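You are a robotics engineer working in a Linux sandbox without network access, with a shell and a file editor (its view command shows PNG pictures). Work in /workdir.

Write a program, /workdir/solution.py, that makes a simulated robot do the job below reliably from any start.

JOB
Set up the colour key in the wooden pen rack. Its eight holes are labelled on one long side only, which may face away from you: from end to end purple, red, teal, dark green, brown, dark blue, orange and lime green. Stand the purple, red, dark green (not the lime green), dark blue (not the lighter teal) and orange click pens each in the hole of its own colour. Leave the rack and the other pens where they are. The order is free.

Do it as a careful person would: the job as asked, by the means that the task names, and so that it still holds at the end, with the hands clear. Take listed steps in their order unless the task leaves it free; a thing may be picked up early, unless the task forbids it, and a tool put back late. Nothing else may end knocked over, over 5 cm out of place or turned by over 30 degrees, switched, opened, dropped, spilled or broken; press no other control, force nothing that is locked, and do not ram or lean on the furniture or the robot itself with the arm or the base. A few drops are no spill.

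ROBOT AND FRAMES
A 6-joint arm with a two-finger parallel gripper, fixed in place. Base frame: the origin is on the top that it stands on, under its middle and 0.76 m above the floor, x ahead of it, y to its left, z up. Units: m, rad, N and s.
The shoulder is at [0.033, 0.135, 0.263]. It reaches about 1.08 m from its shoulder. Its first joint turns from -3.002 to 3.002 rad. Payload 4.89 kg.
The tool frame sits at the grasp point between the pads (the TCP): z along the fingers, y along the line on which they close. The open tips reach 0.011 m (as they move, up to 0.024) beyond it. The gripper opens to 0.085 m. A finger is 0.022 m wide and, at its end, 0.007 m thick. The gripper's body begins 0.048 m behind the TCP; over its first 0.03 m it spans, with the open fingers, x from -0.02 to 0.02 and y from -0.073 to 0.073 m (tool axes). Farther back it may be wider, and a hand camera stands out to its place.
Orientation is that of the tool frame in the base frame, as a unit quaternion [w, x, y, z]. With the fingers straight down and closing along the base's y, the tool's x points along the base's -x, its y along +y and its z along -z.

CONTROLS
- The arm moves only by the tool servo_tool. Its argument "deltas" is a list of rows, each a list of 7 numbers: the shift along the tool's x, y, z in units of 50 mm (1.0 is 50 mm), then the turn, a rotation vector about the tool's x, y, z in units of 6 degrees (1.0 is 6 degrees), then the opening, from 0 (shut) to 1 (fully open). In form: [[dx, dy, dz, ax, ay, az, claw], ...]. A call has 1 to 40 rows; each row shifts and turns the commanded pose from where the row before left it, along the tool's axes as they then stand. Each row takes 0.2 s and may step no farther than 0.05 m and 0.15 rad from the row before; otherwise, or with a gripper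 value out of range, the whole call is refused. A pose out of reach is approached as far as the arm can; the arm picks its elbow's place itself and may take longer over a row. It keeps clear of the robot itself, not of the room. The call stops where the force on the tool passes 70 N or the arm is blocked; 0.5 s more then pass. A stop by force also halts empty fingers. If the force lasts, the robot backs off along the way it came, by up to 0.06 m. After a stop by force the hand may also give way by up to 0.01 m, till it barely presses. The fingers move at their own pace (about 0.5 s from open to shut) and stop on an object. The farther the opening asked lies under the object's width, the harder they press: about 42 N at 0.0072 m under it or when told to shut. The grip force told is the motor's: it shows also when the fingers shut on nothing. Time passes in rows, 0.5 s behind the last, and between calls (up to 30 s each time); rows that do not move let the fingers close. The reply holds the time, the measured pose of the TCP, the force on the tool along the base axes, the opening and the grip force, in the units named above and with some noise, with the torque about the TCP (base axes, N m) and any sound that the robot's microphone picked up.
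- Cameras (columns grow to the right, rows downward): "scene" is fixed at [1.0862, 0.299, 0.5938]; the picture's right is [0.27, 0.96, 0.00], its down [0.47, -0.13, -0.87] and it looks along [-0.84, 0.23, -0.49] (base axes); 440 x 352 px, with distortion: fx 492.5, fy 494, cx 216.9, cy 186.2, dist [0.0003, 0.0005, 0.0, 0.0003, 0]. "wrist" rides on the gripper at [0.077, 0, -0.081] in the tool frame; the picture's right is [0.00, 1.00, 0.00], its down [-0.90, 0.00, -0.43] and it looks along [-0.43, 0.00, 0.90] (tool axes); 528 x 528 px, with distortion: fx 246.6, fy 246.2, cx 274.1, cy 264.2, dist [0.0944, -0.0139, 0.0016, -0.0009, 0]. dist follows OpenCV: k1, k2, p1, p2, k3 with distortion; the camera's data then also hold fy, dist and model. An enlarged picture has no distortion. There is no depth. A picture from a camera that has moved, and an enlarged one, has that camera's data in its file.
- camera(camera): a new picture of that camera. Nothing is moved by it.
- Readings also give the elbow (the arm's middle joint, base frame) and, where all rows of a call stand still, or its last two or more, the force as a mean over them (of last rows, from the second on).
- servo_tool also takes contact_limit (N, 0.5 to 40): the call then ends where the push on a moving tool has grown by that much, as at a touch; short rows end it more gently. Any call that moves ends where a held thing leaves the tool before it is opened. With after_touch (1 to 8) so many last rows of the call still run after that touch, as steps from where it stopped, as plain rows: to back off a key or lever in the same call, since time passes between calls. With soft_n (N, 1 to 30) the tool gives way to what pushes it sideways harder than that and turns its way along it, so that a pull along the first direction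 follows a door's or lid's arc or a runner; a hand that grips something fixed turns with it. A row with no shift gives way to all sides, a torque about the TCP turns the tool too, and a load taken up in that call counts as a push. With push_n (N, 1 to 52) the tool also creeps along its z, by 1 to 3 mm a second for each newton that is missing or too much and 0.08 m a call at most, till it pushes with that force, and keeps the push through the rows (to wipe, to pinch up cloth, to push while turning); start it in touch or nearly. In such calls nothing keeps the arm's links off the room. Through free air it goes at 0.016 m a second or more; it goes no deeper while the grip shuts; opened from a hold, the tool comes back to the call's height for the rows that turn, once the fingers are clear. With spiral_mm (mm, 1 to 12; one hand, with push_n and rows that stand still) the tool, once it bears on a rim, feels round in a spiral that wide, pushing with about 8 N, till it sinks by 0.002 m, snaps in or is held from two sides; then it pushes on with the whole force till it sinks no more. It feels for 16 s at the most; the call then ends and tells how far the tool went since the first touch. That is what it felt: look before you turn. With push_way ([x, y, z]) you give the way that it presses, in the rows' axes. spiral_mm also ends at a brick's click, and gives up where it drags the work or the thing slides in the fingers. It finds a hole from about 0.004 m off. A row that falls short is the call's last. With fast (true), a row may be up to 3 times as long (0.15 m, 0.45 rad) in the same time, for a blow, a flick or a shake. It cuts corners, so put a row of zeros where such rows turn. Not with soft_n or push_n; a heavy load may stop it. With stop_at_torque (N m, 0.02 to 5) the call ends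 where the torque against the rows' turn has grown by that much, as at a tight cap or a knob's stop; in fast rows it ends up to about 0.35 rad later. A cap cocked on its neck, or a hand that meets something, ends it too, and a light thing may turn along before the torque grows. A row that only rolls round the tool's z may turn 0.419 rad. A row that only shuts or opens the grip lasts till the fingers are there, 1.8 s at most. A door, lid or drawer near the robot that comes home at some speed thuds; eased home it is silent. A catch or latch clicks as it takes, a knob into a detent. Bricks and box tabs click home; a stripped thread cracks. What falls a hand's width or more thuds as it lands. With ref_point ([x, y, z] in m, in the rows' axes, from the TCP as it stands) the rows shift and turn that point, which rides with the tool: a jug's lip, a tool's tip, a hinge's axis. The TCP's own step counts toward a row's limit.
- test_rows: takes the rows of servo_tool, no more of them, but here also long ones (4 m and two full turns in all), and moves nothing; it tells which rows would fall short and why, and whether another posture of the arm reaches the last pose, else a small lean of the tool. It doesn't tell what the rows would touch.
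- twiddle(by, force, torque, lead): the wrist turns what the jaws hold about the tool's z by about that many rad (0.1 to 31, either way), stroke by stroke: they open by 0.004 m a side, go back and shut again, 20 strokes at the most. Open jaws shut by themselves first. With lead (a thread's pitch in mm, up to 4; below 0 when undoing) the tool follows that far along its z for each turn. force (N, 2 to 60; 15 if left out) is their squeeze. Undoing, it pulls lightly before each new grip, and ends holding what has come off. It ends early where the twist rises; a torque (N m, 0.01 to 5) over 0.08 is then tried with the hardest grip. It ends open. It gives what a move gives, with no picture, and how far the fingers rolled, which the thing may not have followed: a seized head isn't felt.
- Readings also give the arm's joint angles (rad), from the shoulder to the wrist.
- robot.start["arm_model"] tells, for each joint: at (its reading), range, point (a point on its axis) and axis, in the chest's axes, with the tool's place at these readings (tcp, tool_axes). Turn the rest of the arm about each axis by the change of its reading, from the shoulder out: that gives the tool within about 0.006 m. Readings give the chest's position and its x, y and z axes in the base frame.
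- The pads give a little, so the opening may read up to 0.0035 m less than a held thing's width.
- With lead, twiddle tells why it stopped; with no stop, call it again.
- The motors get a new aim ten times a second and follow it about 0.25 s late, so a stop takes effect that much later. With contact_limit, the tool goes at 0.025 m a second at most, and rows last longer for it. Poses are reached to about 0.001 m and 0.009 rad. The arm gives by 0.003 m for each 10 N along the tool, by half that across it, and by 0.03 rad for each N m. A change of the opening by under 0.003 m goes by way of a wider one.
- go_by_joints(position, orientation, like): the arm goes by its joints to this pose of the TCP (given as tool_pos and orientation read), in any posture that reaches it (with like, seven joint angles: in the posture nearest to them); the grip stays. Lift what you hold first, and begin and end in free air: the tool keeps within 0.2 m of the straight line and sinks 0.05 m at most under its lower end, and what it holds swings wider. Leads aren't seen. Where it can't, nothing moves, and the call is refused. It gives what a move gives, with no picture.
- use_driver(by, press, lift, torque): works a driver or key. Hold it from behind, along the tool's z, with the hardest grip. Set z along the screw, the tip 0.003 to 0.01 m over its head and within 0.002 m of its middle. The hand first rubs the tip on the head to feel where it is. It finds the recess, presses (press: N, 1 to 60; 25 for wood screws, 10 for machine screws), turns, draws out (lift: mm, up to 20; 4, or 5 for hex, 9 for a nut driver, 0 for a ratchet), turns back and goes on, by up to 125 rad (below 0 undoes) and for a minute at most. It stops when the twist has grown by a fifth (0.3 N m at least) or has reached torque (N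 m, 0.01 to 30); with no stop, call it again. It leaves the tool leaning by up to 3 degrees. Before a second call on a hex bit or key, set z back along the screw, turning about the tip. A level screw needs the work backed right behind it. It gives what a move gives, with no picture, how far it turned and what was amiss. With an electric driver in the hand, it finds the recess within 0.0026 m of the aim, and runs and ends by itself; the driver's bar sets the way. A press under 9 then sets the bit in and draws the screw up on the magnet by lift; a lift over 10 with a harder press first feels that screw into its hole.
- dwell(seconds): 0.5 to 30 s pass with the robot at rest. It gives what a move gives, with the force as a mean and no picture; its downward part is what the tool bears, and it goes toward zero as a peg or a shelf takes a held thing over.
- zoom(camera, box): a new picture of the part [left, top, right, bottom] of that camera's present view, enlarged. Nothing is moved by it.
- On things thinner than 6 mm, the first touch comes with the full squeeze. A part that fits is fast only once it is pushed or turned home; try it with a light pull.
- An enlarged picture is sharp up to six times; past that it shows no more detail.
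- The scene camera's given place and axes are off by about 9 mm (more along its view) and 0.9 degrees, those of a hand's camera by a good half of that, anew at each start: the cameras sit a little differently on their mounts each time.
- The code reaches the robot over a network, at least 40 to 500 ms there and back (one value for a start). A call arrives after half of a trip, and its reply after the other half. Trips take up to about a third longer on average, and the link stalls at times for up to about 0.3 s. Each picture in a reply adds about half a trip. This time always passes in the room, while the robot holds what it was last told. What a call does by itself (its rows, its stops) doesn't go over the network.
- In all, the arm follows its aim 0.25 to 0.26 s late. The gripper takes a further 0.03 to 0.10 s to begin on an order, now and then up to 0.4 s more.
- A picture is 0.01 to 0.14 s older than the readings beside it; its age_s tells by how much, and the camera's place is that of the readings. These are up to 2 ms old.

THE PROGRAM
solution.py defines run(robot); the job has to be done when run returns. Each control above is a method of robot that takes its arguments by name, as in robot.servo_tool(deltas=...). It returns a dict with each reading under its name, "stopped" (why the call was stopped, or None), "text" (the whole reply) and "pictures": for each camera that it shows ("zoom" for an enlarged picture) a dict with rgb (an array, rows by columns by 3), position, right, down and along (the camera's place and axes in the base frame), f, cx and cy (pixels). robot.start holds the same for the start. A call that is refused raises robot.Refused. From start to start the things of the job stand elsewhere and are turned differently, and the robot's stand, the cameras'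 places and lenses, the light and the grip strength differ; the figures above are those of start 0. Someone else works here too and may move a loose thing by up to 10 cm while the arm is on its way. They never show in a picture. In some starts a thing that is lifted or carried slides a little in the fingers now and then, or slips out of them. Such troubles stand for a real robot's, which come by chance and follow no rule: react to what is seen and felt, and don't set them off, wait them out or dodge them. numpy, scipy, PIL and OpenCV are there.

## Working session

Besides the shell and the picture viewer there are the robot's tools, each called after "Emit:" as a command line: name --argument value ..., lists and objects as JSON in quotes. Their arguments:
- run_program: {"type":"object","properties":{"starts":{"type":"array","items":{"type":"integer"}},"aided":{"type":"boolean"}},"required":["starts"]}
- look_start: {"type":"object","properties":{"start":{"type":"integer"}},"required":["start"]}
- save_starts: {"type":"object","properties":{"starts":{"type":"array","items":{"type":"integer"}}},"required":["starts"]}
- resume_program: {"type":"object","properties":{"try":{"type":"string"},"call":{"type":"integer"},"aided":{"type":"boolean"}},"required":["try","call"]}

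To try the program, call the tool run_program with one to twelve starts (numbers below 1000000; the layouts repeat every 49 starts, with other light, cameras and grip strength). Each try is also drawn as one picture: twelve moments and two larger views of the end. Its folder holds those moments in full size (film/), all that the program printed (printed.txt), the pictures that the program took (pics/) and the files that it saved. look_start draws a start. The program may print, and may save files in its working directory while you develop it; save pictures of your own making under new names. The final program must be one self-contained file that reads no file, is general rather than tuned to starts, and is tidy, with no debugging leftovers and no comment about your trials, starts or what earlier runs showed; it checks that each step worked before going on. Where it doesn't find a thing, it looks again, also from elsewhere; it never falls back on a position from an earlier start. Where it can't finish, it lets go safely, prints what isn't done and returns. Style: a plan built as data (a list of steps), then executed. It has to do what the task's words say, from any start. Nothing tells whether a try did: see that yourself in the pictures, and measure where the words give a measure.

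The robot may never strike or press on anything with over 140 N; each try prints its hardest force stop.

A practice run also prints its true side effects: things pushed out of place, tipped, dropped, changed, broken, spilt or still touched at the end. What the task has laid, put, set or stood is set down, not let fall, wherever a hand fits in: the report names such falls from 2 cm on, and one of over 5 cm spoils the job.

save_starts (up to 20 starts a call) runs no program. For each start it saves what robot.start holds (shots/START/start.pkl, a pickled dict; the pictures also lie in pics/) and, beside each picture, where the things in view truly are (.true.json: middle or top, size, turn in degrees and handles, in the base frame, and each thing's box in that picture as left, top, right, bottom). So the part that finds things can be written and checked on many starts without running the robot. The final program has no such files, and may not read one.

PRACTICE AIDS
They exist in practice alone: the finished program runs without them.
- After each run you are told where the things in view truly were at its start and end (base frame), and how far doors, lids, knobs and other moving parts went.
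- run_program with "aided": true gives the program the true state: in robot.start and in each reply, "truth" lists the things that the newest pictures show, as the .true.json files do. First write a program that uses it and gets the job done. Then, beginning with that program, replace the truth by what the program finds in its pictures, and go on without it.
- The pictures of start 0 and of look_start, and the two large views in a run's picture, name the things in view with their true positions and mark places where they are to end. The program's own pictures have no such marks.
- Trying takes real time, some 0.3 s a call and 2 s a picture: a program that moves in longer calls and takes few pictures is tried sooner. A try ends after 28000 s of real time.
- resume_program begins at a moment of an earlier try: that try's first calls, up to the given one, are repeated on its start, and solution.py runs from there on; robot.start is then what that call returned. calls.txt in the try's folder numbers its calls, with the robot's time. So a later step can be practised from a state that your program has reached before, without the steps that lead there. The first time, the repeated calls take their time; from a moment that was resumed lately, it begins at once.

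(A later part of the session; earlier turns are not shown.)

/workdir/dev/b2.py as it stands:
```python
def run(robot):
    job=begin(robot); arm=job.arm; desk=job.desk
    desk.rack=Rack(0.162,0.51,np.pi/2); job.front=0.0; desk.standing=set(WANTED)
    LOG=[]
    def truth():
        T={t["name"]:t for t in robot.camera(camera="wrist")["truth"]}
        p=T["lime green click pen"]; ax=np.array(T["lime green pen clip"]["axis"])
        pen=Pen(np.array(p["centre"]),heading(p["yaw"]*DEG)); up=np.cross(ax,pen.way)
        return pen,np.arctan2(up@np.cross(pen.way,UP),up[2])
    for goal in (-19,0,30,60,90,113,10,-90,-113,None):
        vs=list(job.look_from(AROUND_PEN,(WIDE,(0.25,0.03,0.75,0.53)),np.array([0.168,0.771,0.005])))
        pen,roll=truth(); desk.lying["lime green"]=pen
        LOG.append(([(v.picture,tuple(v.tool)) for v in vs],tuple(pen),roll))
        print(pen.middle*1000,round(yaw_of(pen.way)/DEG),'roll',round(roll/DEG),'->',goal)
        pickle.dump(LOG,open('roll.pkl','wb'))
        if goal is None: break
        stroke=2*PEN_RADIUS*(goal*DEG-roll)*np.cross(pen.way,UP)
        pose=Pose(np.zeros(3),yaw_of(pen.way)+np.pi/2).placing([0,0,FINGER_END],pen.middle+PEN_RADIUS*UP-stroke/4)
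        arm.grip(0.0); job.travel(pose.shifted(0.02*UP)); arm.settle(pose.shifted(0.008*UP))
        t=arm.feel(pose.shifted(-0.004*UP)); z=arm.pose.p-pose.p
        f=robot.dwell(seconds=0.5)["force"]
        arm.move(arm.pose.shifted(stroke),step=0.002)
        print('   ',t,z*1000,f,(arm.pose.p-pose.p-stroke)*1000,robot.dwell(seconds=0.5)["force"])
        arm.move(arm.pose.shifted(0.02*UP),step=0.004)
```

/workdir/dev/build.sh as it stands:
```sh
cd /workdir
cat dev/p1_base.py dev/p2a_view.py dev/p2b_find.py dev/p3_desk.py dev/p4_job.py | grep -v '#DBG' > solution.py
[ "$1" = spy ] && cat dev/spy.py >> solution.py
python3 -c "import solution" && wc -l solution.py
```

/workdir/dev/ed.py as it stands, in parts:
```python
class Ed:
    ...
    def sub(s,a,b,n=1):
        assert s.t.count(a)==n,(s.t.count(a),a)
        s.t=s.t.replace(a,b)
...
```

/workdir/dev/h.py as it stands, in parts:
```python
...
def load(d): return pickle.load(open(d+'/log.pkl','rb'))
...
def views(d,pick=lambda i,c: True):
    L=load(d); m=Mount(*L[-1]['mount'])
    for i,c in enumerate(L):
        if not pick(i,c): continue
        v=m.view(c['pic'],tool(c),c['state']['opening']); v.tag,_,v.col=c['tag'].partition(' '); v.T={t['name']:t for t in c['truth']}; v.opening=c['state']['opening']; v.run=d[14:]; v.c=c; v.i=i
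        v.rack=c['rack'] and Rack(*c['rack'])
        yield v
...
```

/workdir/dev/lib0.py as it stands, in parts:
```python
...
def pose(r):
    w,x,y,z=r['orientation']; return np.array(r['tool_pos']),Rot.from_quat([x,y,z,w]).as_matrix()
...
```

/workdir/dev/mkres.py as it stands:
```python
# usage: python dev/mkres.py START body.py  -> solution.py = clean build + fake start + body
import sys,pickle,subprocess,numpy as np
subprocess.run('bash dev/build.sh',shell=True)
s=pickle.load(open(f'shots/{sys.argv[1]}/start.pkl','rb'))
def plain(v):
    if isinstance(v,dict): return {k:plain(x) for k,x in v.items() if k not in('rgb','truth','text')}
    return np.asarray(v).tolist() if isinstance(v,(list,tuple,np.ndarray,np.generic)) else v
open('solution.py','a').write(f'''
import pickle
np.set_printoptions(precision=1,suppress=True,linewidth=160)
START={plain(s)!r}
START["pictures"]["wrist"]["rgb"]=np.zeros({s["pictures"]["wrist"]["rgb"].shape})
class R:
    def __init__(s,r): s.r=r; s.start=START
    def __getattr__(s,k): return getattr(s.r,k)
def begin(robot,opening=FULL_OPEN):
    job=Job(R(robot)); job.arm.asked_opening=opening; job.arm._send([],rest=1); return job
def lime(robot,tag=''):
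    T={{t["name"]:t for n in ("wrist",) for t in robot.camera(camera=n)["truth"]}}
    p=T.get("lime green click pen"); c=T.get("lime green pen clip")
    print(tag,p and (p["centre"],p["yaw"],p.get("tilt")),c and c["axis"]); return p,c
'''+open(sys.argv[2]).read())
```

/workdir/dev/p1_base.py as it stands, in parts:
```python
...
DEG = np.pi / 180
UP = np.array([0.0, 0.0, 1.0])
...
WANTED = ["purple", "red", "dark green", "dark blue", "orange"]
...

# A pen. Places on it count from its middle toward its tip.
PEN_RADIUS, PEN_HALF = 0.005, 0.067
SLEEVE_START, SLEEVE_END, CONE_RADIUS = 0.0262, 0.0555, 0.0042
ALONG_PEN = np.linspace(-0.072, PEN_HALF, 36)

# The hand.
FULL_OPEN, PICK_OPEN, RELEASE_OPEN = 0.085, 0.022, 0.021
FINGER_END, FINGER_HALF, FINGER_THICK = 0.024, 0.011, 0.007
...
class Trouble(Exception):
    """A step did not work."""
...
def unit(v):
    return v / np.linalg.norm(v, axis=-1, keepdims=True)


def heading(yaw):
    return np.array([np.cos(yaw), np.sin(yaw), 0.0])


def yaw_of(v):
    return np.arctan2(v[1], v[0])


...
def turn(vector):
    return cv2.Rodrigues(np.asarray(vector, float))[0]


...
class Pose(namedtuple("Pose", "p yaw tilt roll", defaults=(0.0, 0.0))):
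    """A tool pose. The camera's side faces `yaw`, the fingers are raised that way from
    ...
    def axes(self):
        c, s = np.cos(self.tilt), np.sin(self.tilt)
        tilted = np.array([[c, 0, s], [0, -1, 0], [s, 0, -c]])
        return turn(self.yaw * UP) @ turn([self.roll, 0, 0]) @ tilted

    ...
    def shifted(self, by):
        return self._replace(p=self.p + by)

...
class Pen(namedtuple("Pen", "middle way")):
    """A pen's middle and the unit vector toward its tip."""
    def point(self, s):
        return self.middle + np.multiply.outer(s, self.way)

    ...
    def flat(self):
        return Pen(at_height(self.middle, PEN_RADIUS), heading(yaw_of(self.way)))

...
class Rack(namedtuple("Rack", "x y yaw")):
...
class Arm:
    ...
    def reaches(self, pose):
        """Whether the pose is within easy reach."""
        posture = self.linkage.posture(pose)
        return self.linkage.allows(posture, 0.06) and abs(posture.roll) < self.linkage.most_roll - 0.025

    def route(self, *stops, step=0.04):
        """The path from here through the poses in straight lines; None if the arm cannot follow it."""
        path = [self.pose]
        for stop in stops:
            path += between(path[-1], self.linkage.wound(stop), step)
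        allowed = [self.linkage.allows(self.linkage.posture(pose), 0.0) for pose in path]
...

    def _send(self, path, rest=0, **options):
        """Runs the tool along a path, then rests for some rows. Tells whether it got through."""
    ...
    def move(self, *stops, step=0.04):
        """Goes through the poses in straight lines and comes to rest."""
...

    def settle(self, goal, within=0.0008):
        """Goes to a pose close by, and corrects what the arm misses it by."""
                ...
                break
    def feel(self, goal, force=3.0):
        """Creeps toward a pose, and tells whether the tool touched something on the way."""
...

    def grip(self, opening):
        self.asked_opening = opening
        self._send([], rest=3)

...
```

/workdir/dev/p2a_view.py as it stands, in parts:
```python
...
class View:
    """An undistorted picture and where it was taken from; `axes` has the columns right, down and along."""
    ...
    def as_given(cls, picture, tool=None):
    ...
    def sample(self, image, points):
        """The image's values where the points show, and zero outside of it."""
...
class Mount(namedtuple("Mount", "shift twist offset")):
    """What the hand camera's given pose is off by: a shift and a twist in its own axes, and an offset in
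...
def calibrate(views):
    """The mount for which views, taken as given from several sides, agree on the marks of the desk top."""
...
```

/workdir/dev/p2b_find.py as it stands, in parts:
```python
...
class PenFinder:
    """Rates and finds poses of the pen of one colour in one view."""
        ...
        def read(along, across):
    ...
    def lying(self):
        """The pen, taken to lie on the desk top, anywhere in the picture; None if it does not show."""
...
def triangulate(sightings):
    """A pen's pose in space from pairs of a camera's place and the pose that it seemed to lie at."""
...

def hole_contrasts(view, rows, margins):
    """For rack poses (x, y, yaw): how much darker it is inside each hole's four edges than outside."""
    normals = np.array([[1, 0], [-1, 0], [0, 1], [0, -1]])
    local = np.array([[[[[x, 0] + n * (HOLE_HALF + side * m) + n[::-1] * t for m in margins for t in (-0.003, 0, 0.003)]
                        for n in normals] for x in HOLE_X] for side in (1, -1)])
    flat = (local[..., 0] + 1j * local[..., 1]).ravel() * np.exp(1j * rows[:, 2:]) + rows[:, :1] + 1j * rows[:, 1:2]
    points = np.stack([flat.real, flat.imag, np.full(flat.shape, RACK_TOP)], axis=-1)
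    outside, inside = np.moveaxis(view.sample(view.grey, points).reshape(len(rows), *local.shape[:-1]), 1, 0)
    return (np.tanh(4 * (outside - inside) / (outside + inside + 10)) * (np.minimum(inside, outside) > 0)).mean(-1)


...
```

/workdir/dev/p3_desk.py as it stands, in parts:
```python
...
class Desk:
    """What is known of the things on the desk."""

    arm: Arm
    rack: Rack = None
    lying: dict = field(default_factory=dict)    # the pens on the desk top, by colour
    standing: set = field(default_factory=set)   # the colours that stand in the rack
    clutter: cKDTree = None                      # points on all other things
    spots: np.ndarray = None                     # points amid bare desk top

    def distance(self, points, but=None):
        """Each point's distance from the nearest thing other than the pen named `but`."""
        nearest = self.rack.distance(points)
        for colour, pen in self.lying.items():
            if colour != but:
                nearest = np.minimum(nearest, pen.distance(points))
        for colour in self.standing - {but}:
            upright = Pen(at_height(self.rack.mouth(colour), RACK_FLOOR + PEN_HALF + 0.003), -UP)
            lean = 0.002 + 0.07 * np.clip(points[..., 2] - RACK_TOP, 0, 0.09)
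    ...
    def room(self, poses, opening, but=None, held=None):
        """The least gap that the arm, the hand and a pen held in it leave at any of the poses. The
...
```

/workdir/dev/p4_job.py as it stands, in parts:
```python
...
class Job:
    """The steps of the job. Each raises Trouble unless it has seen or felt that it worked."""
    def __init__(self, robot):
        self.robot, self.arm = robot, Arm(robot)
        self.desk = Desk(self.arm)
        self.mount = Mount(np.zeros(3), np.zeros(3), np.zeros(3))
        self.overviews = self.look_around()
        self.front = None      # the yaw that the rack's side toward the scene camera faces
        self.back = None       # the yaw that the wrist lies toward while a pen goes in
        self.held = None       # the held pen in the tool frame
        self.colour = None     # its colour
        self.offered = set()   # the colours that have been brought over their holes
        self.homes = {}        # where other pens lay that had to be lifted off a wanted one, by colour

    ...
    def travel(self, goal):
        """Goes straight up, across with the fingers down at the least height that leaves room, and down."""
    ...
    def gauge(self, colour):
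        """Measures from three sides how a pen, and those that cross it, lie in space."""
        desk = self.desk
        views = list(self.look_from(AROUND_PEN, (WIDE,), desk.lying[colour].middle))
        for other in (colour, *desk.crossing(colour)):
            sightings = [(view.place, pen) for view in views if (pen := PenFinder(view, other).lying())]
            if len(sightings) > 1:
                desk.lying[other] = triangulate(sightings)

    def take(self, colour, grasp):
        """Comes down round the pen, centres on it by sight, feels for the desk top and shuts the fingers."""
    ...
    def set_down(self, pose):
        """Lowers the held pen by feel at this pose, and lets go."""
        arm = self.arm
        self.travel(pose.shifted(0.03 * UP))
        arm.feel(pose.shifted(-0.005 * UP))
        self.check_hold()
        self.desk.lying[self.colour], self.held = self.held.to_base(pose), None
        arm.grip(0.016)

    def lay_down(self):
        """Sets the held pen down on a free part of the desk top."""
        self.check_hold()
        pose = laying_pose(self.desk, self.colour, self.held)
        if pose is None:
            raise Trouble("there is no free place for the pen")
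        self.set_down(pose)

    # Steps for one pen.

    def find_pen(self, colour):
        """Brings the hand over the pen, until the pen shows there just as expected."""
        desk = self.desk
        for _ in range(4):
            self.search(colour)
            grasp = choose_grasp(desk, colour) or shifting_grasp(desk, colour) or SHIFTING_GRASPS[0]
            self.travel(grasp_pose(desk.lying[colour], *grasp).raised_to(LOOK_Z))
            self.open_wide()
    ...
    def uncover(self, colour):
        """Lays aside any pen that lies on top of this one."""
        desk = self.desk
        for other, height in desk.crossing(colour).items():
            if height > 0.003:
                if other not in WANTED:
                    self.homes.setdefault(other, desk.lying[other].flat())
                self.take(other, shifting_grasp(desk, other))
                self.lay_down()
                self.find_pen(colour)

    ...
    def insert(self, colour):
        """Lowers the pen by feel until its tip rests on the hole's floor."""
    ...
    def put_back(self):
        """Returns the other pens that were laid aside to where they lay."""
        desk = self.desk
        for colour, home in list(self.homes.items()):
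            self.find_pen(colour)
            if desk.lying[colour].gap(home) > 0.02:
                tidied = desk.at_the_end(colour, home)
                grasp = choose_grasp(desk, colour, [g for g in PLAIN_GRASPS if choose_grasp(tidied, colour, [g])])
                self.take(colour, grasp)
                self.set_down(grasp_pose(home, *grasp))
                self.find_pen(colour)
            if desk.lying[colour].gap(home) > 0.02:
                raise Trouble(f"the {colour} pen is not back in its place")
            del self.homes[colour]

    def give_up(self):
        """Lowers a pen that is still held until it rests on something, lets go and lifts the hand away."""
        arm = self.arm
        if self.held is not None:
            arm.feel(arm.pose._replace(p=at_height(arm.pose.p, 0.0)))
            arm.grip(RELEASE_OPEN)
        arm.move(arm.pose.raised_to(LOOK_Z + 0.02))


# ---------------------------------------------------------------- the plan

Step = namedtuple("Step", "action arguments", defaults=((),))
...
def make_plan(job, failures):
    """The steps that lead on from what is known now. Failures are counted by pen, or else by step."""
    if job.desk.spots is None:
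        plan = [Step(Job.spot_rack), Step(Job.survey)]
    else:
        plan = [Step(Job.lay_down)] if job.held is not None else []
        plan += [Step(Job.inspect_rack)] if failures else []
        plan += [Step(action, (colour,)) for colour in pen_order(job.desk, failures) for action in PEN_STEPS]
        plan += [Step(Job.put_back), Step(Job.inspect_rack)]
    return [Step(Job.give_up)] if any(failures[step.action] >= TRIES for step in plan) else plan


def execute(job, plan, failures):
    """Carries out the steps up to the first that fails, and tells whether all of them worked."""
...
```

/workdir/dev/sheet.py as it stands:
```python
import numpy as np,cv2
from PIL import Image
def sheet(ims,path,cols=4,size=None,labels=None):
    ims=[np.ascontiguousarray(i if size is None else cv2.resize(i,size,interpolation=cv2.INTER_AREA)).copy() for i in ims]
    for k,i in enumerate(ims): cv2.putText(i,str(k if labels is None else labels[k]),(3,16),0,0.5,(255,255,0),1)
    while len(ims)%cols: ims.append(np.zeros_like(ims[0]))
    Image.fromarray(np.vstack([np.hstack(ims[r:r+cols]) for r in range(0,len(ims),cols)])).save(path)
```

Emit:
resume_program --try "019_start33" --call 195 --aided true

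```text
start 33: the program crashed; ended at 437 s after 11 calls; force stops 0; side effects: pen lime was pushed out of place; picture: runs/027_start33/film.png
truly, at the start (base frame, m): orange click pen middle [0.381, 0.546, 0.005], turned -46.0 degrees; orange rack hole top [0.162, 0.575, 0.01], turned 90.0 degrees; blue click pen middle [0.252, 0.565, 0.005], turned -82.0 degrees; blue rack hole top [0.162, 0.549, 0.01], turned 90.0 degrees; green click pen middle [0.192, 0.715, 0.005], turned -41.0 degrees; green rack hole top [0.162, 0.497, 0.01], turned 90.0 degrees; red click pen middle [0.299, 0.562, 0.005], turned -95.0 degrees; red rack hole top [0.163, 0.445, 0.01], turned 90.0 degrees; purple click pen middle [0.398, 0.419, 0.005], turned -123.0 degrees; purple rack hole top [0.163, 0.419, 0.01], turned 90.0 degrees; pen rack middle [0.162, 0.51, 0.029], turned 90.0 degrees; pen tin lid middle [0.001, 0.54, 0.026], turned to -0.0 degrees (shut 0.0, open 115.0); ruler middle [0.088, 0.55, 0.002], turned 89.0 degrees; pen tin middle [0.0, 0.54, 0.012], turned 90.0 degrees; blue pen clip middle [0.246, 0.609, 0.012], turned to -0.0 degrees (shut 0.0, open 9.0); dial middle [-0.06, 0.31, 0.048], turned to 0.0 degrees (shut 0.0, open 355.0)
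truly, at the end (base frame, m): orange click pen middle [0.167, 0.577, 0.077], turned -160.0 degrees; orange rack hole top [0.162, 0.575, 0.01], turned 90.0 degrees; blue click pen middle [0.16, 0.552, 0.08], turned -63.0 degrees; blue rack hole top [0.163, 0.549, 0.01], turned 90.0 degrees; green click pen middle [0.165, 0.494, 0.08], turned 122.0 degrees; green rack hole top [0.163, 0.497, 0.01], turned 90.0 degrees; red click pen middle [0.165, 0.443, 0.077], turned 180.0 degrees; red rack hole top [0.163, 0.445, 0.01], turned 90.0 degrees; purple click pen middle [0.165, 0.416, 0.077], turned 102.0 degrees; purple rack hole top [0.163, 0.419, 0.01], turned 90.0 degrees; orange pen button middle [0.174, 0.58, 0.14], slid to -0.0 (shut 0.0, open 0.008); orange pen clip middle [0.179, 0.579, 0.12], turned to -0.0 degrees (shut 0.0, open 9.0); blue pen button middle [0.158, 0.557, 0.14], slid to 0.0035 (shut 0.0, open 0.008); blue pen clip middle [0.165, 0.553, 0.125], turned to -0.0 degrees (shut 0.0, open 9.0); lime green pen button middle [0.173, 0.707, 0.005], slid to -0.0 (shut 0.0, open 0.008); lime green pen clip middle [0.165, 0.726, 0.009], turned to -0.0 degrees (shut 0.0, open 9.0)
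truly, parts that move: pen tin lid turns from 0 (shut) to 115 (open) degrees: -0 at the start, -0 to -0 on the way, -0 at the end; blue pen clip turns from 0 (shut) to 9 (open) degrees: -0 at the start, -0 to -0 on the way, -0 at the end; dial turns from 0 (shut) to 355 (open) degrees: 0 at the start, 0 to 0 on the way, 0 at the end; orange pen clip turns from 0 (shut) to 9 (open) degrees: -0 at the start, -0 to -0 on the way, -0 at the end; lime green pen clip turns from 0 (shut) to 9 (open) degrees: -0 at the start, -0 to -0 on the way, -0 at the end; lime green pen button slides from 0 (shut) to 8 (open) mm: -0 at the start, -0 to -0 on the way, -0 at the end; green pen clip turns from 0 (shut) to 9 (open) degrees: -0 at the start, -0 to -0 on the way, -0 at the end; tabbed bible pages turns from 0 (shut) to 180 (open) degrees: -0 at the start, -0 to -0 on the way, -0 at the end
Traceback (most recent call last):
  File "solution.py", line 1272, in run
    pen,roll=truth(); desk.lying["lime green"]=pen
             ~~~~~^^
  File "solution.py", line 1267, in truth
    p=T["lime green click pen"]; ax=np.array(T["lime green pen clip"]["axis"])
      ~^^^^^^^^^^^^^^^^^^^^^^^^
KeyError: 'lime green click pen'
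```

```bash
cd /workdir && python - <<'E'
s=open('dev/b2.py').read()
s=s.replace('''        T={t["name"]:t for t in robot.camera(camera="wrist")["truth"]}\n''','')
s=s.replace('''    LOG=[]\n''','''    LOG=[]; T={}
    def zoom(**k):
        c=robot.zoom(**k); T.update({t["name"]:t for t in c["truth"]}); return c
    job.robot.zoom=zoom
''').replace("        vs=list(","        T.clear(); vs=list(")
open('dev/b2.py','w').write(s)
E
python dev/mkres.py 33 dev/b2.py
```

```text
1246 solution.py
```

Emit:
resume_program --try "019_start33" --call 195 --aided true

```text
start 33: the program ran to its end; ended at 719 s after 186 calls; force stops 0; side effects: pen lime was pushed out of place; picture: runs/028_start33/film.png
truly, at the start (base frame, m): orange click pen middle [0.381, 0.546, 0.005], turned -46.0 degrees; orange rack hole top [0.162, 0.575, 0.01], turned 90.0 degrees; blue click pen middle [0.252, 0.565, 0.005], turned -82.0 degrees; blue rack hole top [0.162, 0.549, 0.01], turned 90.0 degrees; green click pen middle [0.192, 0.715, 0.005], turned -41.0 degrees; green rack hole top [0.162, 0.497, 0.01], turned 90.0 degrees; red click pen middle [0.299, 0.562, 0.005], turned -95.0 degrees; red rack hole top [0.163, 0.445, 0.01], turned 90.0 degrees; purple click pen middle [0.398, 0.419, 0.005], turned -123.0 degrees; purple rack hole top [0.163, 0.419, 0.01], turned 90.0 degrees; pen rack middle [0.162, 0.51, 0.029], turned 90.0 degrees; pen tin lid middle [0.001, 0.54, 0.026], turned to -0.0 degrees (shut 0.0, open 115.0); ruler middle [0.088, 0.55, 0.002], turned 89.0 degrees; pen tin middle [0.0, 0.54, 0.012], turned 90.0 degrees; blue pen clip middle [0.246, 0.609, 0.012], turned to -0.0 degrees (shut 0.0, open 9.0); dial middle [-0.06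, 0.31, 0.048], turned to 0.0 degrees (shut 0.0, open 355.0)
truly, at the end (base frame, m): orange click pen middle [0.167, 0.577, 0.077], turned -160.0 degrees; orange rack hole top [0.162, 0.575, 0.01], turned 90.0 degrees; blue click pen middle [0.16, 0.552, 0.08], turned -63.0 degrees; blue rack hole top [0.163, 0.549, 0.01], turned 90.0 degrees; green click pen middle [0.165, 0.494, 0.08], turned 122.0 degrees; green rack hole top [0.163, 0.497, 0.01], turned 90.0 degrees; red click pen middle [0.165, 0.443, 0.077], turned 180.0 degrees; red rack hole top [0.163, 0.445, 0.01], turned 90.0 degrees; purple click pen middle [0.165, 0.416, 0.077], turned 102.0 degrees; purple rack hole top [0.163, 0.419, 0.01], turned 90.0 degrees; orange pen button middle [0.174, 0.58, 0.14], slid to -0.0 (shut 0.0, open 0.008); orange pen clip middle [0.179, 0.579, 0.12], turned to -0.0 degrees (shut 0.0, open 9.0); blue pen button middle [0.158, 0.557, 0.14], slid to 0.0035 (shut 0.0, open 0.008); blue pen clip middle [0.165, 0.553, 0.125], turned to -0.0 degrees (shut 0.0, open 9.0); green pen clip middle [0.173, 0.493, 0.124], turned to -0.0 degrees (shut 0.0, open 9.0); lime green pen button middle [0.17, 0.707, 0.005], slid to -0.0 (shut 0.0, open 0.008)
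truly, parts that move: pen tin lid turns from 0 (shut) to 115 (open) degrees: -0 at the start, -0 to -0 on the way, -0 at the end; blue pen clip turns from 0 (shut) to 9 (open) degrees: -0 at the start, -0 to -0 on the way, -0 at the end; dial turns from 0 (shut) to 355 (open) degrees: 0 at the start, 0 to 0 on the way, 0 at the end; orange pen clip turns from 0 (shut) to 9 (open) degrees: -0 at the start, -0 to -0 on the way, -0 at the end; lime green pen clip turns from 0 (shut) to 9 (open) degrees: -0 at the start, -0 to -0 on the way, -0 at the end; lime green pen button slides from 0 (shut) to 8 (open) mm: -0 at the start, -0 to -0 on the way, -0 at the end; green pen clip turns from 0 (shut) to 9 (open) degrees: -0 at the start, -0 to -0 on the way, -0 at the end; tabbed bible pages turns from 0 (shut) to 180 (open) degrees: -0 at the start, -0 to -0 on the way, -0 at the end
[168. 771.   5.] 95 roll -60 -> -19
    True [-0.  -0.  -0.3] [0.5, 0.4, 0.2] [ 0.1  0.  -0.2] [0.2, 0.0, 0.7]
[168. 770.   5.] 95 roll -60 -> 0
    True [-0.5  2.2 -0.2] [1.1, -1.0, 0.8] [-1.5  2.  -0.1] [0.5, 0.4, -0.2]
[168. 771.   5.] 95 roll -60 -> 30
    True [-0.4 -0.2 -0.2] [-0.6, 0.3, 0.2] [-0.8  0.2  0.1] [0.4, -0.5, 0.6]
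[163. 771.   5.] 95 roll -113 -> 60
    True [-1.3  0.4 -0.1] [-0.2, -0.8, 0.7] [-1.3 -0.9  0.5] [-0.8, 0.1, -0.5]
[163. 771.   5.] 95 roll -113 -> 90
    True [ 0.1 -0.   0. ] [0.2, -0.2, -0.4] [ 0.1 -1.   0.6] [0.4, -0.9, -0.3]
[163. 771.   5.] 95 roll -113 -> 113
    True [ 0.3  0.2 -0.1] [-0.3, -0.1, -0.2] [ 0.1 -0.7 -0.8] [-0.3, 0.0, -0.3]
[171. 771.   5.] 95 roll -30 -> 10
    True [-0.7  0.3 -0.3] [-0.3, -0.3, -0.5] [-0.  -1.   0.1] [-0.1, -0.8, 1.2]
[163. 771.   5.] 96 roll -113 -> -90
    True [-0.4 -0.2 -0.1] [0.2, 0.0, -0.3] [-0.9 -0.9 -0.1] [-0.2, 0.4, 3.1]
[163. 771.   5.] 96 roll -113 -> -113
    True [-0.8 -0.7 -0.1] [0.1, -0.5, 0.2] [-0.8 -0.6 -0.1] [-0.8, -0.2, 0.8]
[163. 771.   5.] 96 roll -113 -> None
```

```bash
cd /workdir && cp runs/028_start33/roll.pkl dev/roll0.pkl; python - <<'E'
s=open('dev/b2.py').read()
s=s.replace('''        f=robot.dwell(seconds=0.5)["force"]
        arm.move(arm.pose.shifted(stroke),step=0.002)
''','''        f=0
        arm._send([arm.pose]*4+arm.route(arm.pose.shifted(stroke),step=0.001),rest=3,push_n=4)
''').replace("print('   ',t,","print('   ',t,arm.stopped,")
open('dev/b2.py','w').write(s)
E
python dev/mkres.py 33 dev/b2.py
```

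```text
1246 solution.py
```

Emit:
resume_program --try "019_start33" --call 195 --aided true

```text
start 33: the program ran to its end; ended at 722 s after 180 calls; force stops 0; side effects: pen lime was pushed out of place; picture: runs/029_start33/film.png
truly, at the start (base frame, m): orange click pen middle [0.381, 0.546, 0.005], turned -46.0 degrees; orange rack hole top [0.162, 0.575, 0.01], turned 90.0 degrees; blue click pen middle [0.252, 0.565, 0.005], turned -82.0 degrees; blue rack hole top [0.162, 0.549, 0.01], turned 90.0 degrees; green click pen middle [0.192, 0.715, 0.005], turned -41.0 degrees; green rack hole top [0.162, 0.497, 0.01], turned 90.0 degrees; red click pen middle [0.299, 0.562, 0.005], turned -95.0 degrees; red rack hole top [0.163, 0.445, 0.01], turned 90.0 degrees; purple click pen middle [0.398, 0.419, 0.005], turned -123.0 degrees; purple rack hole top [0.163, 0.419, 0.01], turned 90.0 degrees; pen rack middle [0.162, 0.51, 0.029], turned 90.0 degrees; pen tin lid middle [0.001, 0.54, 0.026], turned to -0.0 degrees (shut 0.0, open 115.0); ruler middle [0.088, 0.55, 0.002], turned 89.0 degrees; pen tin middle [0.0, 0.54, 0.012], turned 90.0 degrees; blue pen clip middle [0.246, 0.609, 0.012], turned to -0.0 degrees (shut 0.0, open 9.0); dial middle [-0.06, 0.31, 0.048], turned to 0.0 degrees (shut 0.0, open 355.0)
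truly, at the end (base frame, m): orange click pen middle [0.167, 0.577, 0.077], turned -160.0 degrees; orange rack hole top [0.162, 0.575, 0.01], turned 90.0 degrees; blue click pen middle [0.16, 0.552, 0.08], turned -63.0 degrees; blue rack hole top [0.163, 0.549, 0.01], turned 90.0 degrees; green click pen middle [0.165, 0.494, 0.08], turned 122.0 degrees; green rack hole top [0.163, 0.497, 0.01], turned 90.0 degrees; red click pen middle [0.165, 0.443, 0.077], turned 180.0 degrees; red rack hole top [0.163, 0.445, 0.01], turned 90.0 degrees; purple click pen middle [0.165, 0.416, 0.077], turned 102.0 degrees; purple rack hole top [0.163, 0.419, 0.01], turned 90.0 degrees; orange pen button middle [0.174, 0.58, 0.14], slid to -0.0 (shut 0.0, open 0.008); orange pen clip middle [0.179, 0.579, 0.12], turned to -0.0 degrees (shut 0.0, open 9.0); blue pen button middle [0.158, 0.557, 0.14], slid to 0.0035 (shut 0.0, open 0.008); blue pen clip middle [0.165, 0.553, 0.125], turned to -0.0 degrees (shut 0.0, open 9.0); lime green pen button middle [0.172, 0.707, 0.005], slid to -0.0 (shut 0.0, open 0.008); green pen clip middle [0.173, 0.493, 0.124], turned to -0.0 degrees (shut 0.0, open 9.0)
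truly, parts that move: pen tin lid turns from 0 (shut) to 115 (open) degrees: -0 at the start, -0 to -0 on the way, -0 at the end; blue pen clip turns from 0 (shut) to 9 (open) degrees: -0 at the start, -0 to -0 on the way, -0 at the end; dial turns from 0 (shut) to 355 (open) degrees: 0 at the start, 0 to 0 on the way, 0 at the end; orange pen clip turns from 0 (shut) to 9 (open) degrees: -0 at the start, -0 to -0 on the way, -0 at the end; lime green pen clip turns from 0 (shut) to 9 (open) degrees: -0 at the start, -0 to -0 on the way, -0 at the end; lime green pen button slides from 0 (shut) to 8 (open) mm: -0 at the start, -0 to -0 on the way, -0 at the end; green pen clip turns from 0 (shut) to 9 (open) degrees: -0 at the start, -0 to -0 on the way, -0 at the end; tabbed bible pages turns from 0 (shut) to 180 (open) degrees: -0 at the start, -0 to -0 on the way, -0 at the end
[168. 771.   5.] 95 roll -60 -> -19
    True None [-0.   0.2 -0.4] 0 [-0.4  0.4  0.1] [-0.7, -1.0, 2.9]
[163. 770.   5.] 95 roll -113 -> 0
    True None [ 0.1  0.3 -0.2] 0 [ 0.9  1.  -0.3] [-0.9, -0.3, 3.7]
[173. 771.   5.] 95 roll 0 -> 30
    True None [ 1.1 -1.1 -0.4] 0 [ 1.3 -0.6 -0.1] [1.3, -1.6, 4.2]
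[177. 772.   5.] 95 roll 30 -> 60
    True None [ 0.3  0.5 -0.4] 0 [ 0.5  0.2 -0.2] [-0.1, -0.9, 3.5]
[180. 772.   5.] 95 roll 60 -> 90
    True None [-0.8 -0.2 -0.3] 0 [-0.6  0.3 -0.3] [-0.1, 0.3, 1.4]
[182. 772.   5.] 95 roll 90 -> 113
    True None [-0.6  0.5 -0.4] 0 [0.  1.2 0. ] [0.1, -3.0, 3.4]
[186. 773.   5.] 95 roll 113 -> 10
    True None [ 0.8 -0.9  0.1] 0 [ 0.7 -1.4 -0.1] [-0.3, -0.2, 4.2]
[176. 771.   5.] 95 roll 0 -> -90
    True None [-1.2  0.5 -0.3] 0 [-1.2  0.6 -0.5] [-0.3, -0.3, 3.2]
[168. 770.   5.] 95 roll -90 -> -113
    True None [ 0.6 -0.7 -0.4] 0 [ 0.3 -0.4  0. ] [-0.4, -0.6, 4.1]
[166. 770.   5.] 95 roll -113 -> None
```

```bash
cd /workdir && cp runs/029_start33/roll.pkl dev/roll1.pkl; sed -n '1,/^class PenFinder/p' dev/p2b_find.py; cat > dev/t20.py <<'E'
exec(open('dev/h.py').read())
import json
from PIL import Image
def filed(d,n):
    j=json.load(open(f'{d}/pics/{n}_zoom.json')); j['rgb']=np.array(Image.open(f'{d}/pics/{n}_zoom.png').convert('RGB')); return View.as_given(j)
def mount_of(d):
    n=sorted(f[-12:-9] for f in glob.glob(d+'/pics/*_zoom.png'))[:8]
    vs=[filed(d,k) for k in n]
    for v in vs: v.tool=Pose(v.place,0.)
    return calibrate(vs)
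def fix(m,v): return View(v.picture,v.place+v.axes@m.shift,v.axes@turn(m.twist))
m=mount_of('runs/019_start33'); cases=[]
for f in ('dev/roll1.pkl','dev/roll0.pkl'):
    for pics,pen,roll in pickle.load(open(f,'rb')):
        if round(roll/DEG) not in [c[0] for c in cases]: cases.append((round(roll/DEG),[fix(m,View.as_given(p)) for p,_ in pics[::2]]))
cases.append((-19,[fix(m,filed('runs/019_start33',n)) for n in('023','025','028')]))
out=[]
for roll,vs in sorted(cases,key=lambda c:c[0]):
    pen=triangulate([(v.place,p) for v in vs if (p:=PenFinder(v,'lime green').lying())])
    out.append((roll,'lime green',[(v.picture,v.place,v.axes) for v in vs],tuple(pen)))
pickle.dump(out,open('dev/cases.pkl','wb'))
ims=[];lab=[]
for roll,_,vs,pen in out:
    pen=Pen(*pen)
    for v in vs:
        v=View(*v); side=unit(np.cross(pen.way,v.place-pen.middle))
        g=pen.point(np.arange(-0.075,-0.005,0.0002))[None]+np.arange(-0.012,0.012,0.0002)[:,None,None]*side
        ims.append(v.sample(v.rgb,g).astype(np.uint8)); lab.append('%d v%d'%(roll,np.arcsin(-side[2])/DEG))
sheet(ims,'dev/a.png',3,None,lab)
E
python dev/t20.py
```

```text
# ---------------------------------------------------------------- finding things

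def ramp(x, low, high):
    return np.clip((x - low) / (high - low), 0, 1)


def hue_map(view, middle, spread):
    """How much each pixel is of this hue, from 0 to 1."""
    hue, saturation, value = cv2.split(view.hsv)
    off = np.abs((hue - middle + 180) % 360 - 180)
    return ramp(off, spread, spread / 2) * ramp(saturation, 0.25, 0.5) * ramp(value, 8, 20)


def rubber_map(view):
    """How much each pixel looks like a pen's dark grey rubber sleeve."""
    _, saturation, value = cv2.split(view.hsv)
    return ramp(saturation * value / (value + 10), 0.42, 0.25) * ramp(value, 135, 100) * view.unhidden


def climb(score, start, spans, rounds=9, count=250):
    """The values near `start` with the highest score, and that score; `score` rates many rows at once."""
    chance = np.random.default_rng(0)
    best, spans = np.array(start, float), np.array(spans)
    for _ in range(rounds):
        rows = np.vstack([best, best + chance.uniform(-1, 1, (count, len(best))) * spans])
        scores = score(rows)
        best, spans = rows[scores.argmax()], spans * 0.65
    return best, scores.max()


def patch(along, across):
    return np.array(list(itertools.product(along, across))) / 1000


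class PenFinder:
```

View /workdir/dev/a.png

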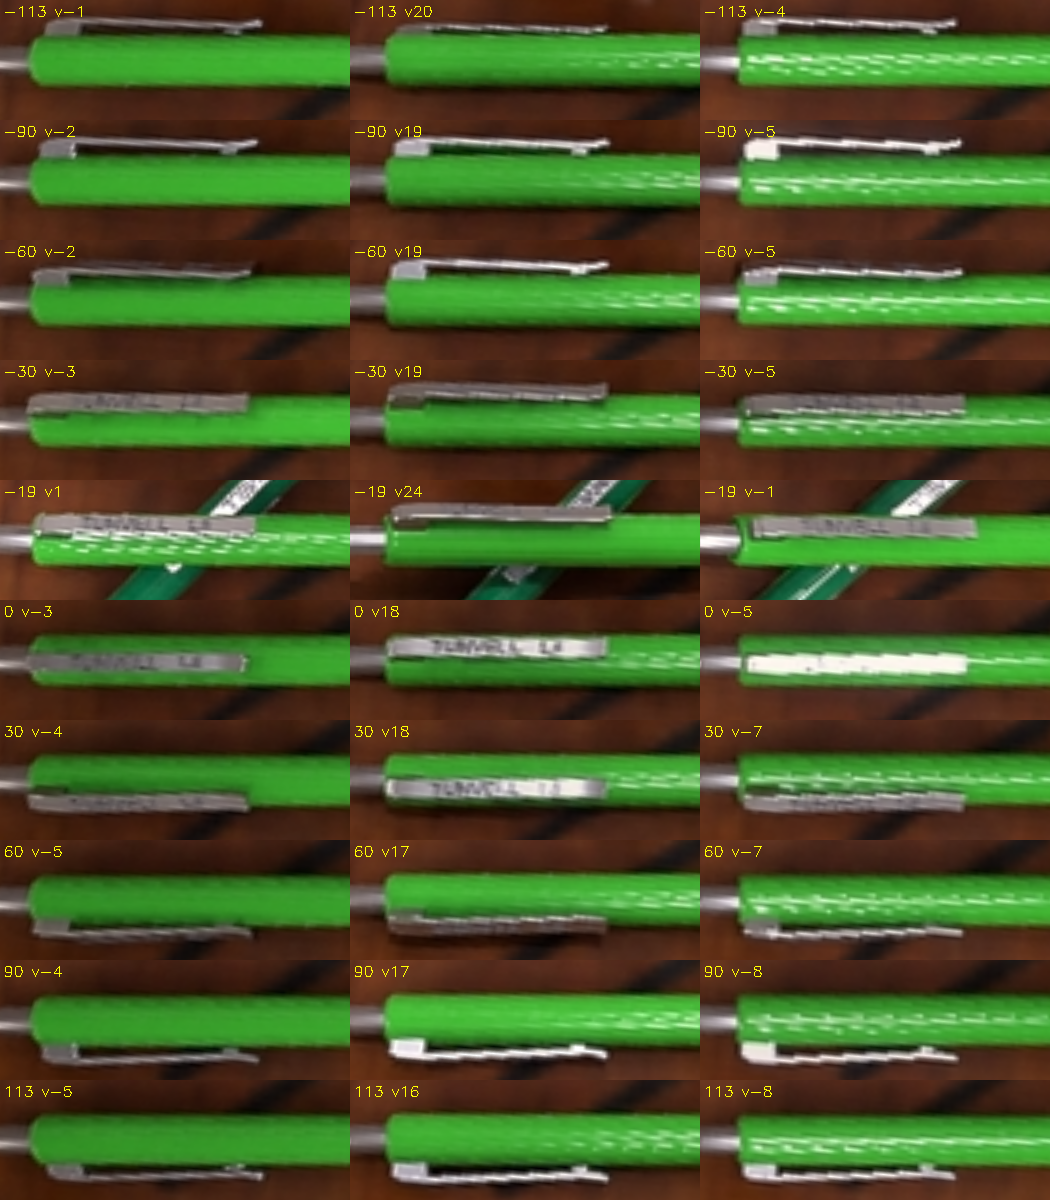

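```bash
cd /workdir && cat dev/ed.py; python - <<'E'
import sys; sys.path.insert(0,'dev')
s=open('dev/p1_base.py').read()
s=s.replace('''ALONG_PEN = np.linspace(-0.072, PEN_HALF, 36)
''','''ALONG_PEN, ALONG_CLIP = np.linspace(-0.072, PEN_HALF, 36), np.linspace(-0.06, -0.028, 33)
CLIP_RADIUS, FACET = 0.008, 30 * DEG
''')
open('dev/p1_base.py','w').write(s)
s=open('dev/p2b_find.py').read()
s=s.replace('''def hole_contrasts(''','''def clip_roll(views, pen):
    """How far a lying pen's metal clip is rolled, about the way to the tip, from lying on top."""
    rolls, scores = np.arange(-115, 116) * DEG, 0.0
    right = unit(np.cross(pen.way, UP))
    outward = np.outer(np.sin(rolls), right) + np.outer(np.cos(rolls), np.cross(right, pen.way))
    clips = pen.point(ALONG_CLIP) + CLIP_RADIUS * outward[:, None]
    for view in views:
        side = unit(np.cross(pen.way, view.place - pen.middle))
        for across, weight in ((-0.003, 1), (-0.001, -1), (0, -2), (0.001, -1), (0.003, 1)):
            scores = scores + weight * np.median(view.sample(view.hsv, clips + across * side)[..., 1], axis=1)
    return rolls[np.argmax(scores)]


def hole_contrasts(''',1)
open('dev/p2b_find.py','w').write(s)
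E
cat > dev/t21.py <<'E'
exec(open('dev/t20.py').read().split("m=mount_of")[0])
for roll,col,vs,pen in pickle.load(open('dev/cases.pkl','rb')):
    vs=[View(*v) for v in vs]; pen=Pen(*pen)
    print(roll,round(clip_roll(vs,pen)/DEG),[round(clip_roll([v],pen)/DEG) for v in vs])
d='runs/018_start14'; m=mount_of(d); n=sorted(f[-12:-9] for f in glob.glob(d+'/pics/*_zoom.png'))
vs=[v for k in n if abs((v:=fix(m,filed(d,k))).place[2]-0.31)<0.01 and v.f<400]
pen=triangulate([(v.place,p) for v in vs if (p:=PenFinder(v,'lime green').lying())]); print(len(vs),pen,clip_roll(vs,pen)/DEG)
# other light: single views from the logs, and survey views together
for d in RUNS:
    res=[]; sv=[]
    for v in views(d,lambda i,c: c['tag'].split()[0] in('find_pen','survey')):
        if v.tag=='survey': sv.append(v); continue
        t=v.T.get(TN[v.col]+' click pen'); p=PenFinder(v,v.col).lying()
        if t and p: res.append((t.get('tilt',0),round(clip_roll([v],p)/DEG)))
    s=[(v,p) for v in sv if (p:=PenFinder(v,'lime green').lying())]
    t=[v.T['lime green click pen'].get('tilt',0) for v in sv if 'lime green click pen' in v.T]
    print(d,res,'lime',t[:1],len(s)>1 and round(clip_roll([v for v,_ in s],triangulate([(v.place,p) for v,p in s]))/DEG))
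E
python dev/t21.py
```

```text
class Ed:
    def __init__(s,p): s.p=p
    def __enter__(s): s.t=open(s.p).read(); return s
    def __exit__(s,e,*a):
        if e is None: open(s.p,'w').write(s.t)
    def sub(s,a,b,n=1):
        assert s.t.count(a)==n,(s.t.count(a),a)
        s.t=s.t.replace(a,b)
    def between(s,a,b,new):
        i=s.t.index(a); j=s.t.index(b,i) if b else len(s.t)
        s.t=s.t[:i]+new+s.t[j:]
-113 -108 [-65, -107, -115]
-90 -70 [-70, -89, -68]
-60 -51 [-50, -43, -53]
-30 -29 [-29, -26, -29]
-19 -20 [-18, -18, -21]
0 -1 [-1, -2, -1]
30 29 [29, 32, 25]
60 52 [51, 55, 113]
90 71 [71, 73, 101]
113 113 [53, 81, 107]
3 Pen(middle=array([0.16, 0.76, 0.01]), way=array([-0. ,  1. , -0.1])) -1.0
runs/008_start11 [(0, -1), (0, -1), (0, -1), (0, -1), (0, 0)] lime [0] -5
runs/009_start0 [(0, -1)] lime [94] 81
runs/009_start1 [(0, 0), (0, -1), (0, -1), (0, 0), (0, 1)] lime [] -2
runs/009_start10 [(0, 0), (0, 0), (0, 0), (0, 0), (0, 0), (0, 2)] lime [0] -2
runs/009_start3 [(0, 0), (0, 2), (0, 2), (0, 0), (0, 2)] lime [] 2
runs/009_start4 [(0, 2), (0, 4), (0, 2), (0, -1), (0, 1), (0, 0), (0, 1), (0, 4), (0, 2)] lime [0] -3
runs/009_start5 [(0, -4), (0, -2)] lime [] 0
runs/009_start8 [(0, 1), (0, -3), (0, 4), (0, 0), (0, 1)] lime [] 23
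runs/009_start9 [(0, 1), (0, 1), (0, 1), (0, 0), (0, 0)] lime [] -2
runs/011_start0 [] lime [] 80
runs/011_start10 [] lime [] -5
runs/011_start14 [] lime [] -1
runs/011_start20 [] lime [] -2
runs/011_start29 [] lime [] 4
runs/011_start4 [] lime [] -4
runs/011_start5 [] lime [] -1
runs/011_start8 [] lime [] 26
runs/012_start12 [(0, 1), (0, 0), (0, 3), (0, 2), (0, -1)] lime [] 6
runs/012_start13 [(0, 0), (0, 2), (0, -5), (0, 0), (0, 0)] lime [0] -2
runs/012_start14 [(0, 2), (0, 0), (0, 8), (0, 2), (0, -7), (0, -7), (0, 0), (0, -2)] lime [] -2
runs/012_start15 [(0, 1), (0, 0), (0, 3), (0, 0), (0, 0)] lime [] -2
runs/012_start49 [(0, 1), (0, 2), (0, 9), (0, 3), (0, -6), (0, -1), (0, -1), (0, 2)] lime [] 74
runs/012_start51 [(0, 0), (0, 2), (0, -2), (0, 0), (0, -1)] lime [] -1
runs/012_start55 [(0, 1), (0, 0), (0, 1), (0, 1), (0, -2)] lime [] -2
runs/012_start56 [(0, 0), (0, 3), (0, 3), (0, 0), (0, 0)] lime [0] -3
runs/015_start16 [(0, -1), (0, 4), (0, 1), (0, 1), (8, -4), (0, 0), (0, -3), (0, 0), (0, -2)] lime [] 0
runs/015_start17 [(0, -1), (0, -1), (0, -8), (0, -3), (0, 6), (0, -8), (0, 0), (0, 1), (0, 0), (113, -66), (113, -58)] lime [] -1
runs/015_start18 [(0, -3), (0, 1), (0, 0), (0, 0), (0, -2), (0, 2), (0, 2), (0, 1), (0, 4), (1, 4), (1, -2)] lime [] 0
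runs/015_start19 [(0, -1), (0, 0), (0, -1), (0, 1), (0, -3), (0, 1), (113, 79), (113, 115), (0, 0), (0, 6), (0, 0)] lime [] 4
runs/015_start21 [(0, 1), (0, 3), (0, -2), (0, 1), (4, 4), (4, 2), (0, 3), (0, 3), (0, 1), (0, 1), (0, 1)] lime [] 3
```

```bash
cd /workdir && for r in 0.0075 0.0073; do sed -i "s/^CLIP_RADIUS, FACET = [0-9.]*/CLIP_RADIUS, FACET = $r/" dev/p1_base.py; python - <<'E'
exec(open('dev/t21.py').read().split("d='runs/018")[0])
for d in ('runs/009_start0','runs/011_start0','runs/012_start49','runs/009_start8'):
    s=[(v,p) for v in views(d,lambda i,c:c['tag'].startswith('survey')) if (p:=PenFinder(v,'lime green').lying())]
    print(d,round(clip_roll([v for v,_ in s],triangulate([(v.place,p) for v,p in s]))/DEG))
E
done
```

```text
-113 -103 [-75, -101, -105]
-90 -76 [-84, -71, -113]
-60 -55 [-56, -52, -56]
-30 -31 [-31, -110, -31]
-19 -22 [-21, -22, -22]
0 -2 [-1, -3, -2]
30 31 [32, 33, 28]
60 57 [111, 57, 107]
90 77 [77, 80, 97]
113 99 [61, 91, 100]
runs/009_start0 88
runs/011_start0 85
runs/012_start49 79
runs/009_start8 23
-113 -100 [-84, -100, -102]
-90 -78 [-91, -67, -109]
-60 -57 [-57, -56, -59]
-30 -32 [-32, -31, -32]
-19 -22 [-20, -24, -23]
0 -2 [-1, -3, -1]
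30 32 [33, 33, 29]
60 59 [108, 59, 101]
90 84 [84, 83, 88]
113 94 [64, 106, 95]
runs/009_start0 91
runs/011_start0 87
runs/012_start49 82
runs/009_start8 23
```

```bash
cd /workdir && python - <<'E'
import sys; sys.path.insert(0,'dev')
from ed import Ed
with Ed('dev/p1_base.py') as e:
    e.sub("# A pen. Places on it count from its middle toward its tip.","# A pen. Places on it count from its middle toward its tip. Its barrel rests on one of twelve facets.")
    e.sub("CLIP_RADIUS, FACET = 0.0073","CLIP_RADIUS, FACET = 0.0074")
    e.sub('''    def grip(self, opening):''','''    def rub(self, stroke, force=4.0):
        """Presses lightly on what the fingertips touch, and moves sideways."""
        self._send(self.route(*[self.pose] * 4, self.pose.shifted(stroke), step=0.001), rest=3, push_n=force)

    def grip(self, opening):''')
with Ed('dev/p2b_find.py') as e:
    e.sub('''def clip_roll(views, pen):
    """How far a lying pen's metal clip is rolled, about the way to the tip, from lying on top."""
    rolls, scores = np.arange(-115, 116) * DEG, 0.0''','''def resting_facet(views, pen):
    """By how many facets a lying pen is rolled, about the way to its tip, from having its grey clip on top."""
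    rolls, scores = np.arange(-104, 105) * DEG, 0.0''')
    e.sub("    return rolls[np.argmax(scores)]\n","    return round(rolls[np.argmax(scores)] / FACET)\n")
with Ed('dev/p3_desk.py') as e:
    e.sub('''    lying: dict = field(default_factory=dict)    # the pens on the desk top, by colour
    standing: set = field(default_factory=set)   # the colours that stand in the rack
    clutter: cKDTree = None                      # points on all other things
    spots: np.ndarray = None                     # points amid bare desk top
''','''    lying: dict = field(default_factory=dict)          # the pens on the desk top, by colour
    facets: Counter = field(default_factory=Counter)   # the facets that they rest on, where measured
    standing: set = field(default_factory=set)         # the colours that stand in the rack
    clutter: cKDTree = None                            # points on all other things
    spots: np.ndarray = None                           # points amid bare desk top
''')
with Ed('dev/p4_job.py') as e:
    e.sub("# where other pens lay that had to be lifted off a wanted one, by colour","# the pose and facet that other pens had while they crossed a wanted one, by colour")
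    e.sub('''                desk.lying[other] = triangulate(sightings)
''','''                desk.lying[other] = triangulate(sightings)
                desk.facets[other] = resting_facet(views, desk.lying[other])
''')
    e.sub('''        """Lowers the held pen by feel at this pose, and lets go."""''','''        """Lowers the held pen by feel at this pose, and lets go; at first only just, so that it cannot roll off."""''')
    e.sub('''        arm.grip(0.016)
''','''        arm.grip(max(arm.opening, 2 * PEN_RADIUS) + 0.003)
        arm.grip(PICK_OPEN)
''')
    e.sub('''    # Steps for one pen.
''','''    def roll(self, colour, angle):
        """Rolls a lying pen by this angle under the shut fingertips."""
        arm, pen = self.arm, self.desk.lying[colour]
        stroke = 2 * PEN_RADIUS * angle * np.cross(pen.way, UP)
        top = pen.middle + PEN_RADIUS * UP - stroke / 4
        for yaw in (yaw_of(stroke), yaw_of(-stroke)):
            pose = Pose(top + FINGER_END * UP, yaw)
            if arm.reaches(pose) and self.desk.room([pose, pose.shifted(stroke)], 0.0, colour) > 0.003:
                arm.grip(0.0)
                self.travel(pose.shifted(0.02 * UP))
                arm.settle(pose.shifted(0.008 * UP))
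                if arm.feel(pose.shifted(-0.004 * UP)):
                    arm.rub(stroke)
                return arm.move(arm.pose.shifted(0.02 * UP), step=0.004)
        raise Trouble("the hand cannot get at the pen")

    # Steps for one pen.
''')
    e.sub('''            if height > 0.003:
                if other not in WANTED:
                    self.homes.setdefault(other, desk.lying[other].flat())
''','''            if other not in WANTED:
                self.homes.setdefault(other, (desk.lying[other].flat(), desk.facets[other]))
            if height > 0.003:
''')
    e.sub("        for colour, home in list(self.homes.items()):","        for colour, (home, _) in self.homes.items():")
    e.sub('''                raise Trouble(f"the {colour} pen is not back in its place")
            del self.homes[colour]
''','''                raise Trouble(f"the {colour} pen is not back in its place")

    def roll_back(self):
        """Sees to it that those pens also have the same side up as before."""
        facets = self.desk.facets
        for colour, (_, facet) in list(self.homes.items()):
            self.gauge(colour)
            if facets[colour] != facet:
                self.roll(colour, (facet - facets[colour]) * FACET)
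                self.gauge(colour)
            if facets[colour] != facet:
                raise Trouble(f"the {colour} pen has rolled over")
            del self.homes[colour]
''')
    e.sub("[Step(Job.put_back), Step(Job.inspect_rack)]","[Step(Job.put_back), Step(Job.roll_back), Step(Job.inspect_rack)]")
E
cat > dev/b3.py <<'E'
def run(robot):
    job=begin(robot); arm=job.arm; desk=job.desk; c="lime green"
    desk.rack=Rack(0.162,0.51,np.pi/2); job.front=0.0; desk.standing=set(WANTED); job.offered=set(WANTED)
    job.mount=Mount(*map(np.array,MOUNT)); T={}
    def zoom(**k):
        r=robot.zoom(**k); T.update({t["name"]:t for t in r["truth"]}); return r
    job.robot.zoom=zoom
    home=desk.lying[c]=Pen(np.array([0.166,0.771,0.005]),heading(95*DEG))
    for facet in (-1,0,2,-3,0,3,1,-2,-1):
        job.homes[c]=(home,facet)
        for k in range(4):
            ok=execute(job,[Step(Job.roll_back)],Counter()); t=T["lime green click pen"]
            print(facet,ok,desk.facets[c],t["centre"],t["yaw"],t.get("tilt",0))
            if ok: break
        if abs(facet)==3: job.roll(c,np.sign(facet)*23*DEG)
E
python - <<'E'
exec(open('dev/t20.py').read().split("m=mount_of")[0])
m=mount_of('runs/019_start33'); open('dev/b3.py','a').write(f"MOUNT={[m.shift.tolist(),m.twist.tolist(),[0.,0.,0.]]}\n")
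E
python dev/mkres.py 33 dev/b3.py
```

```text
1294 solution.py
```

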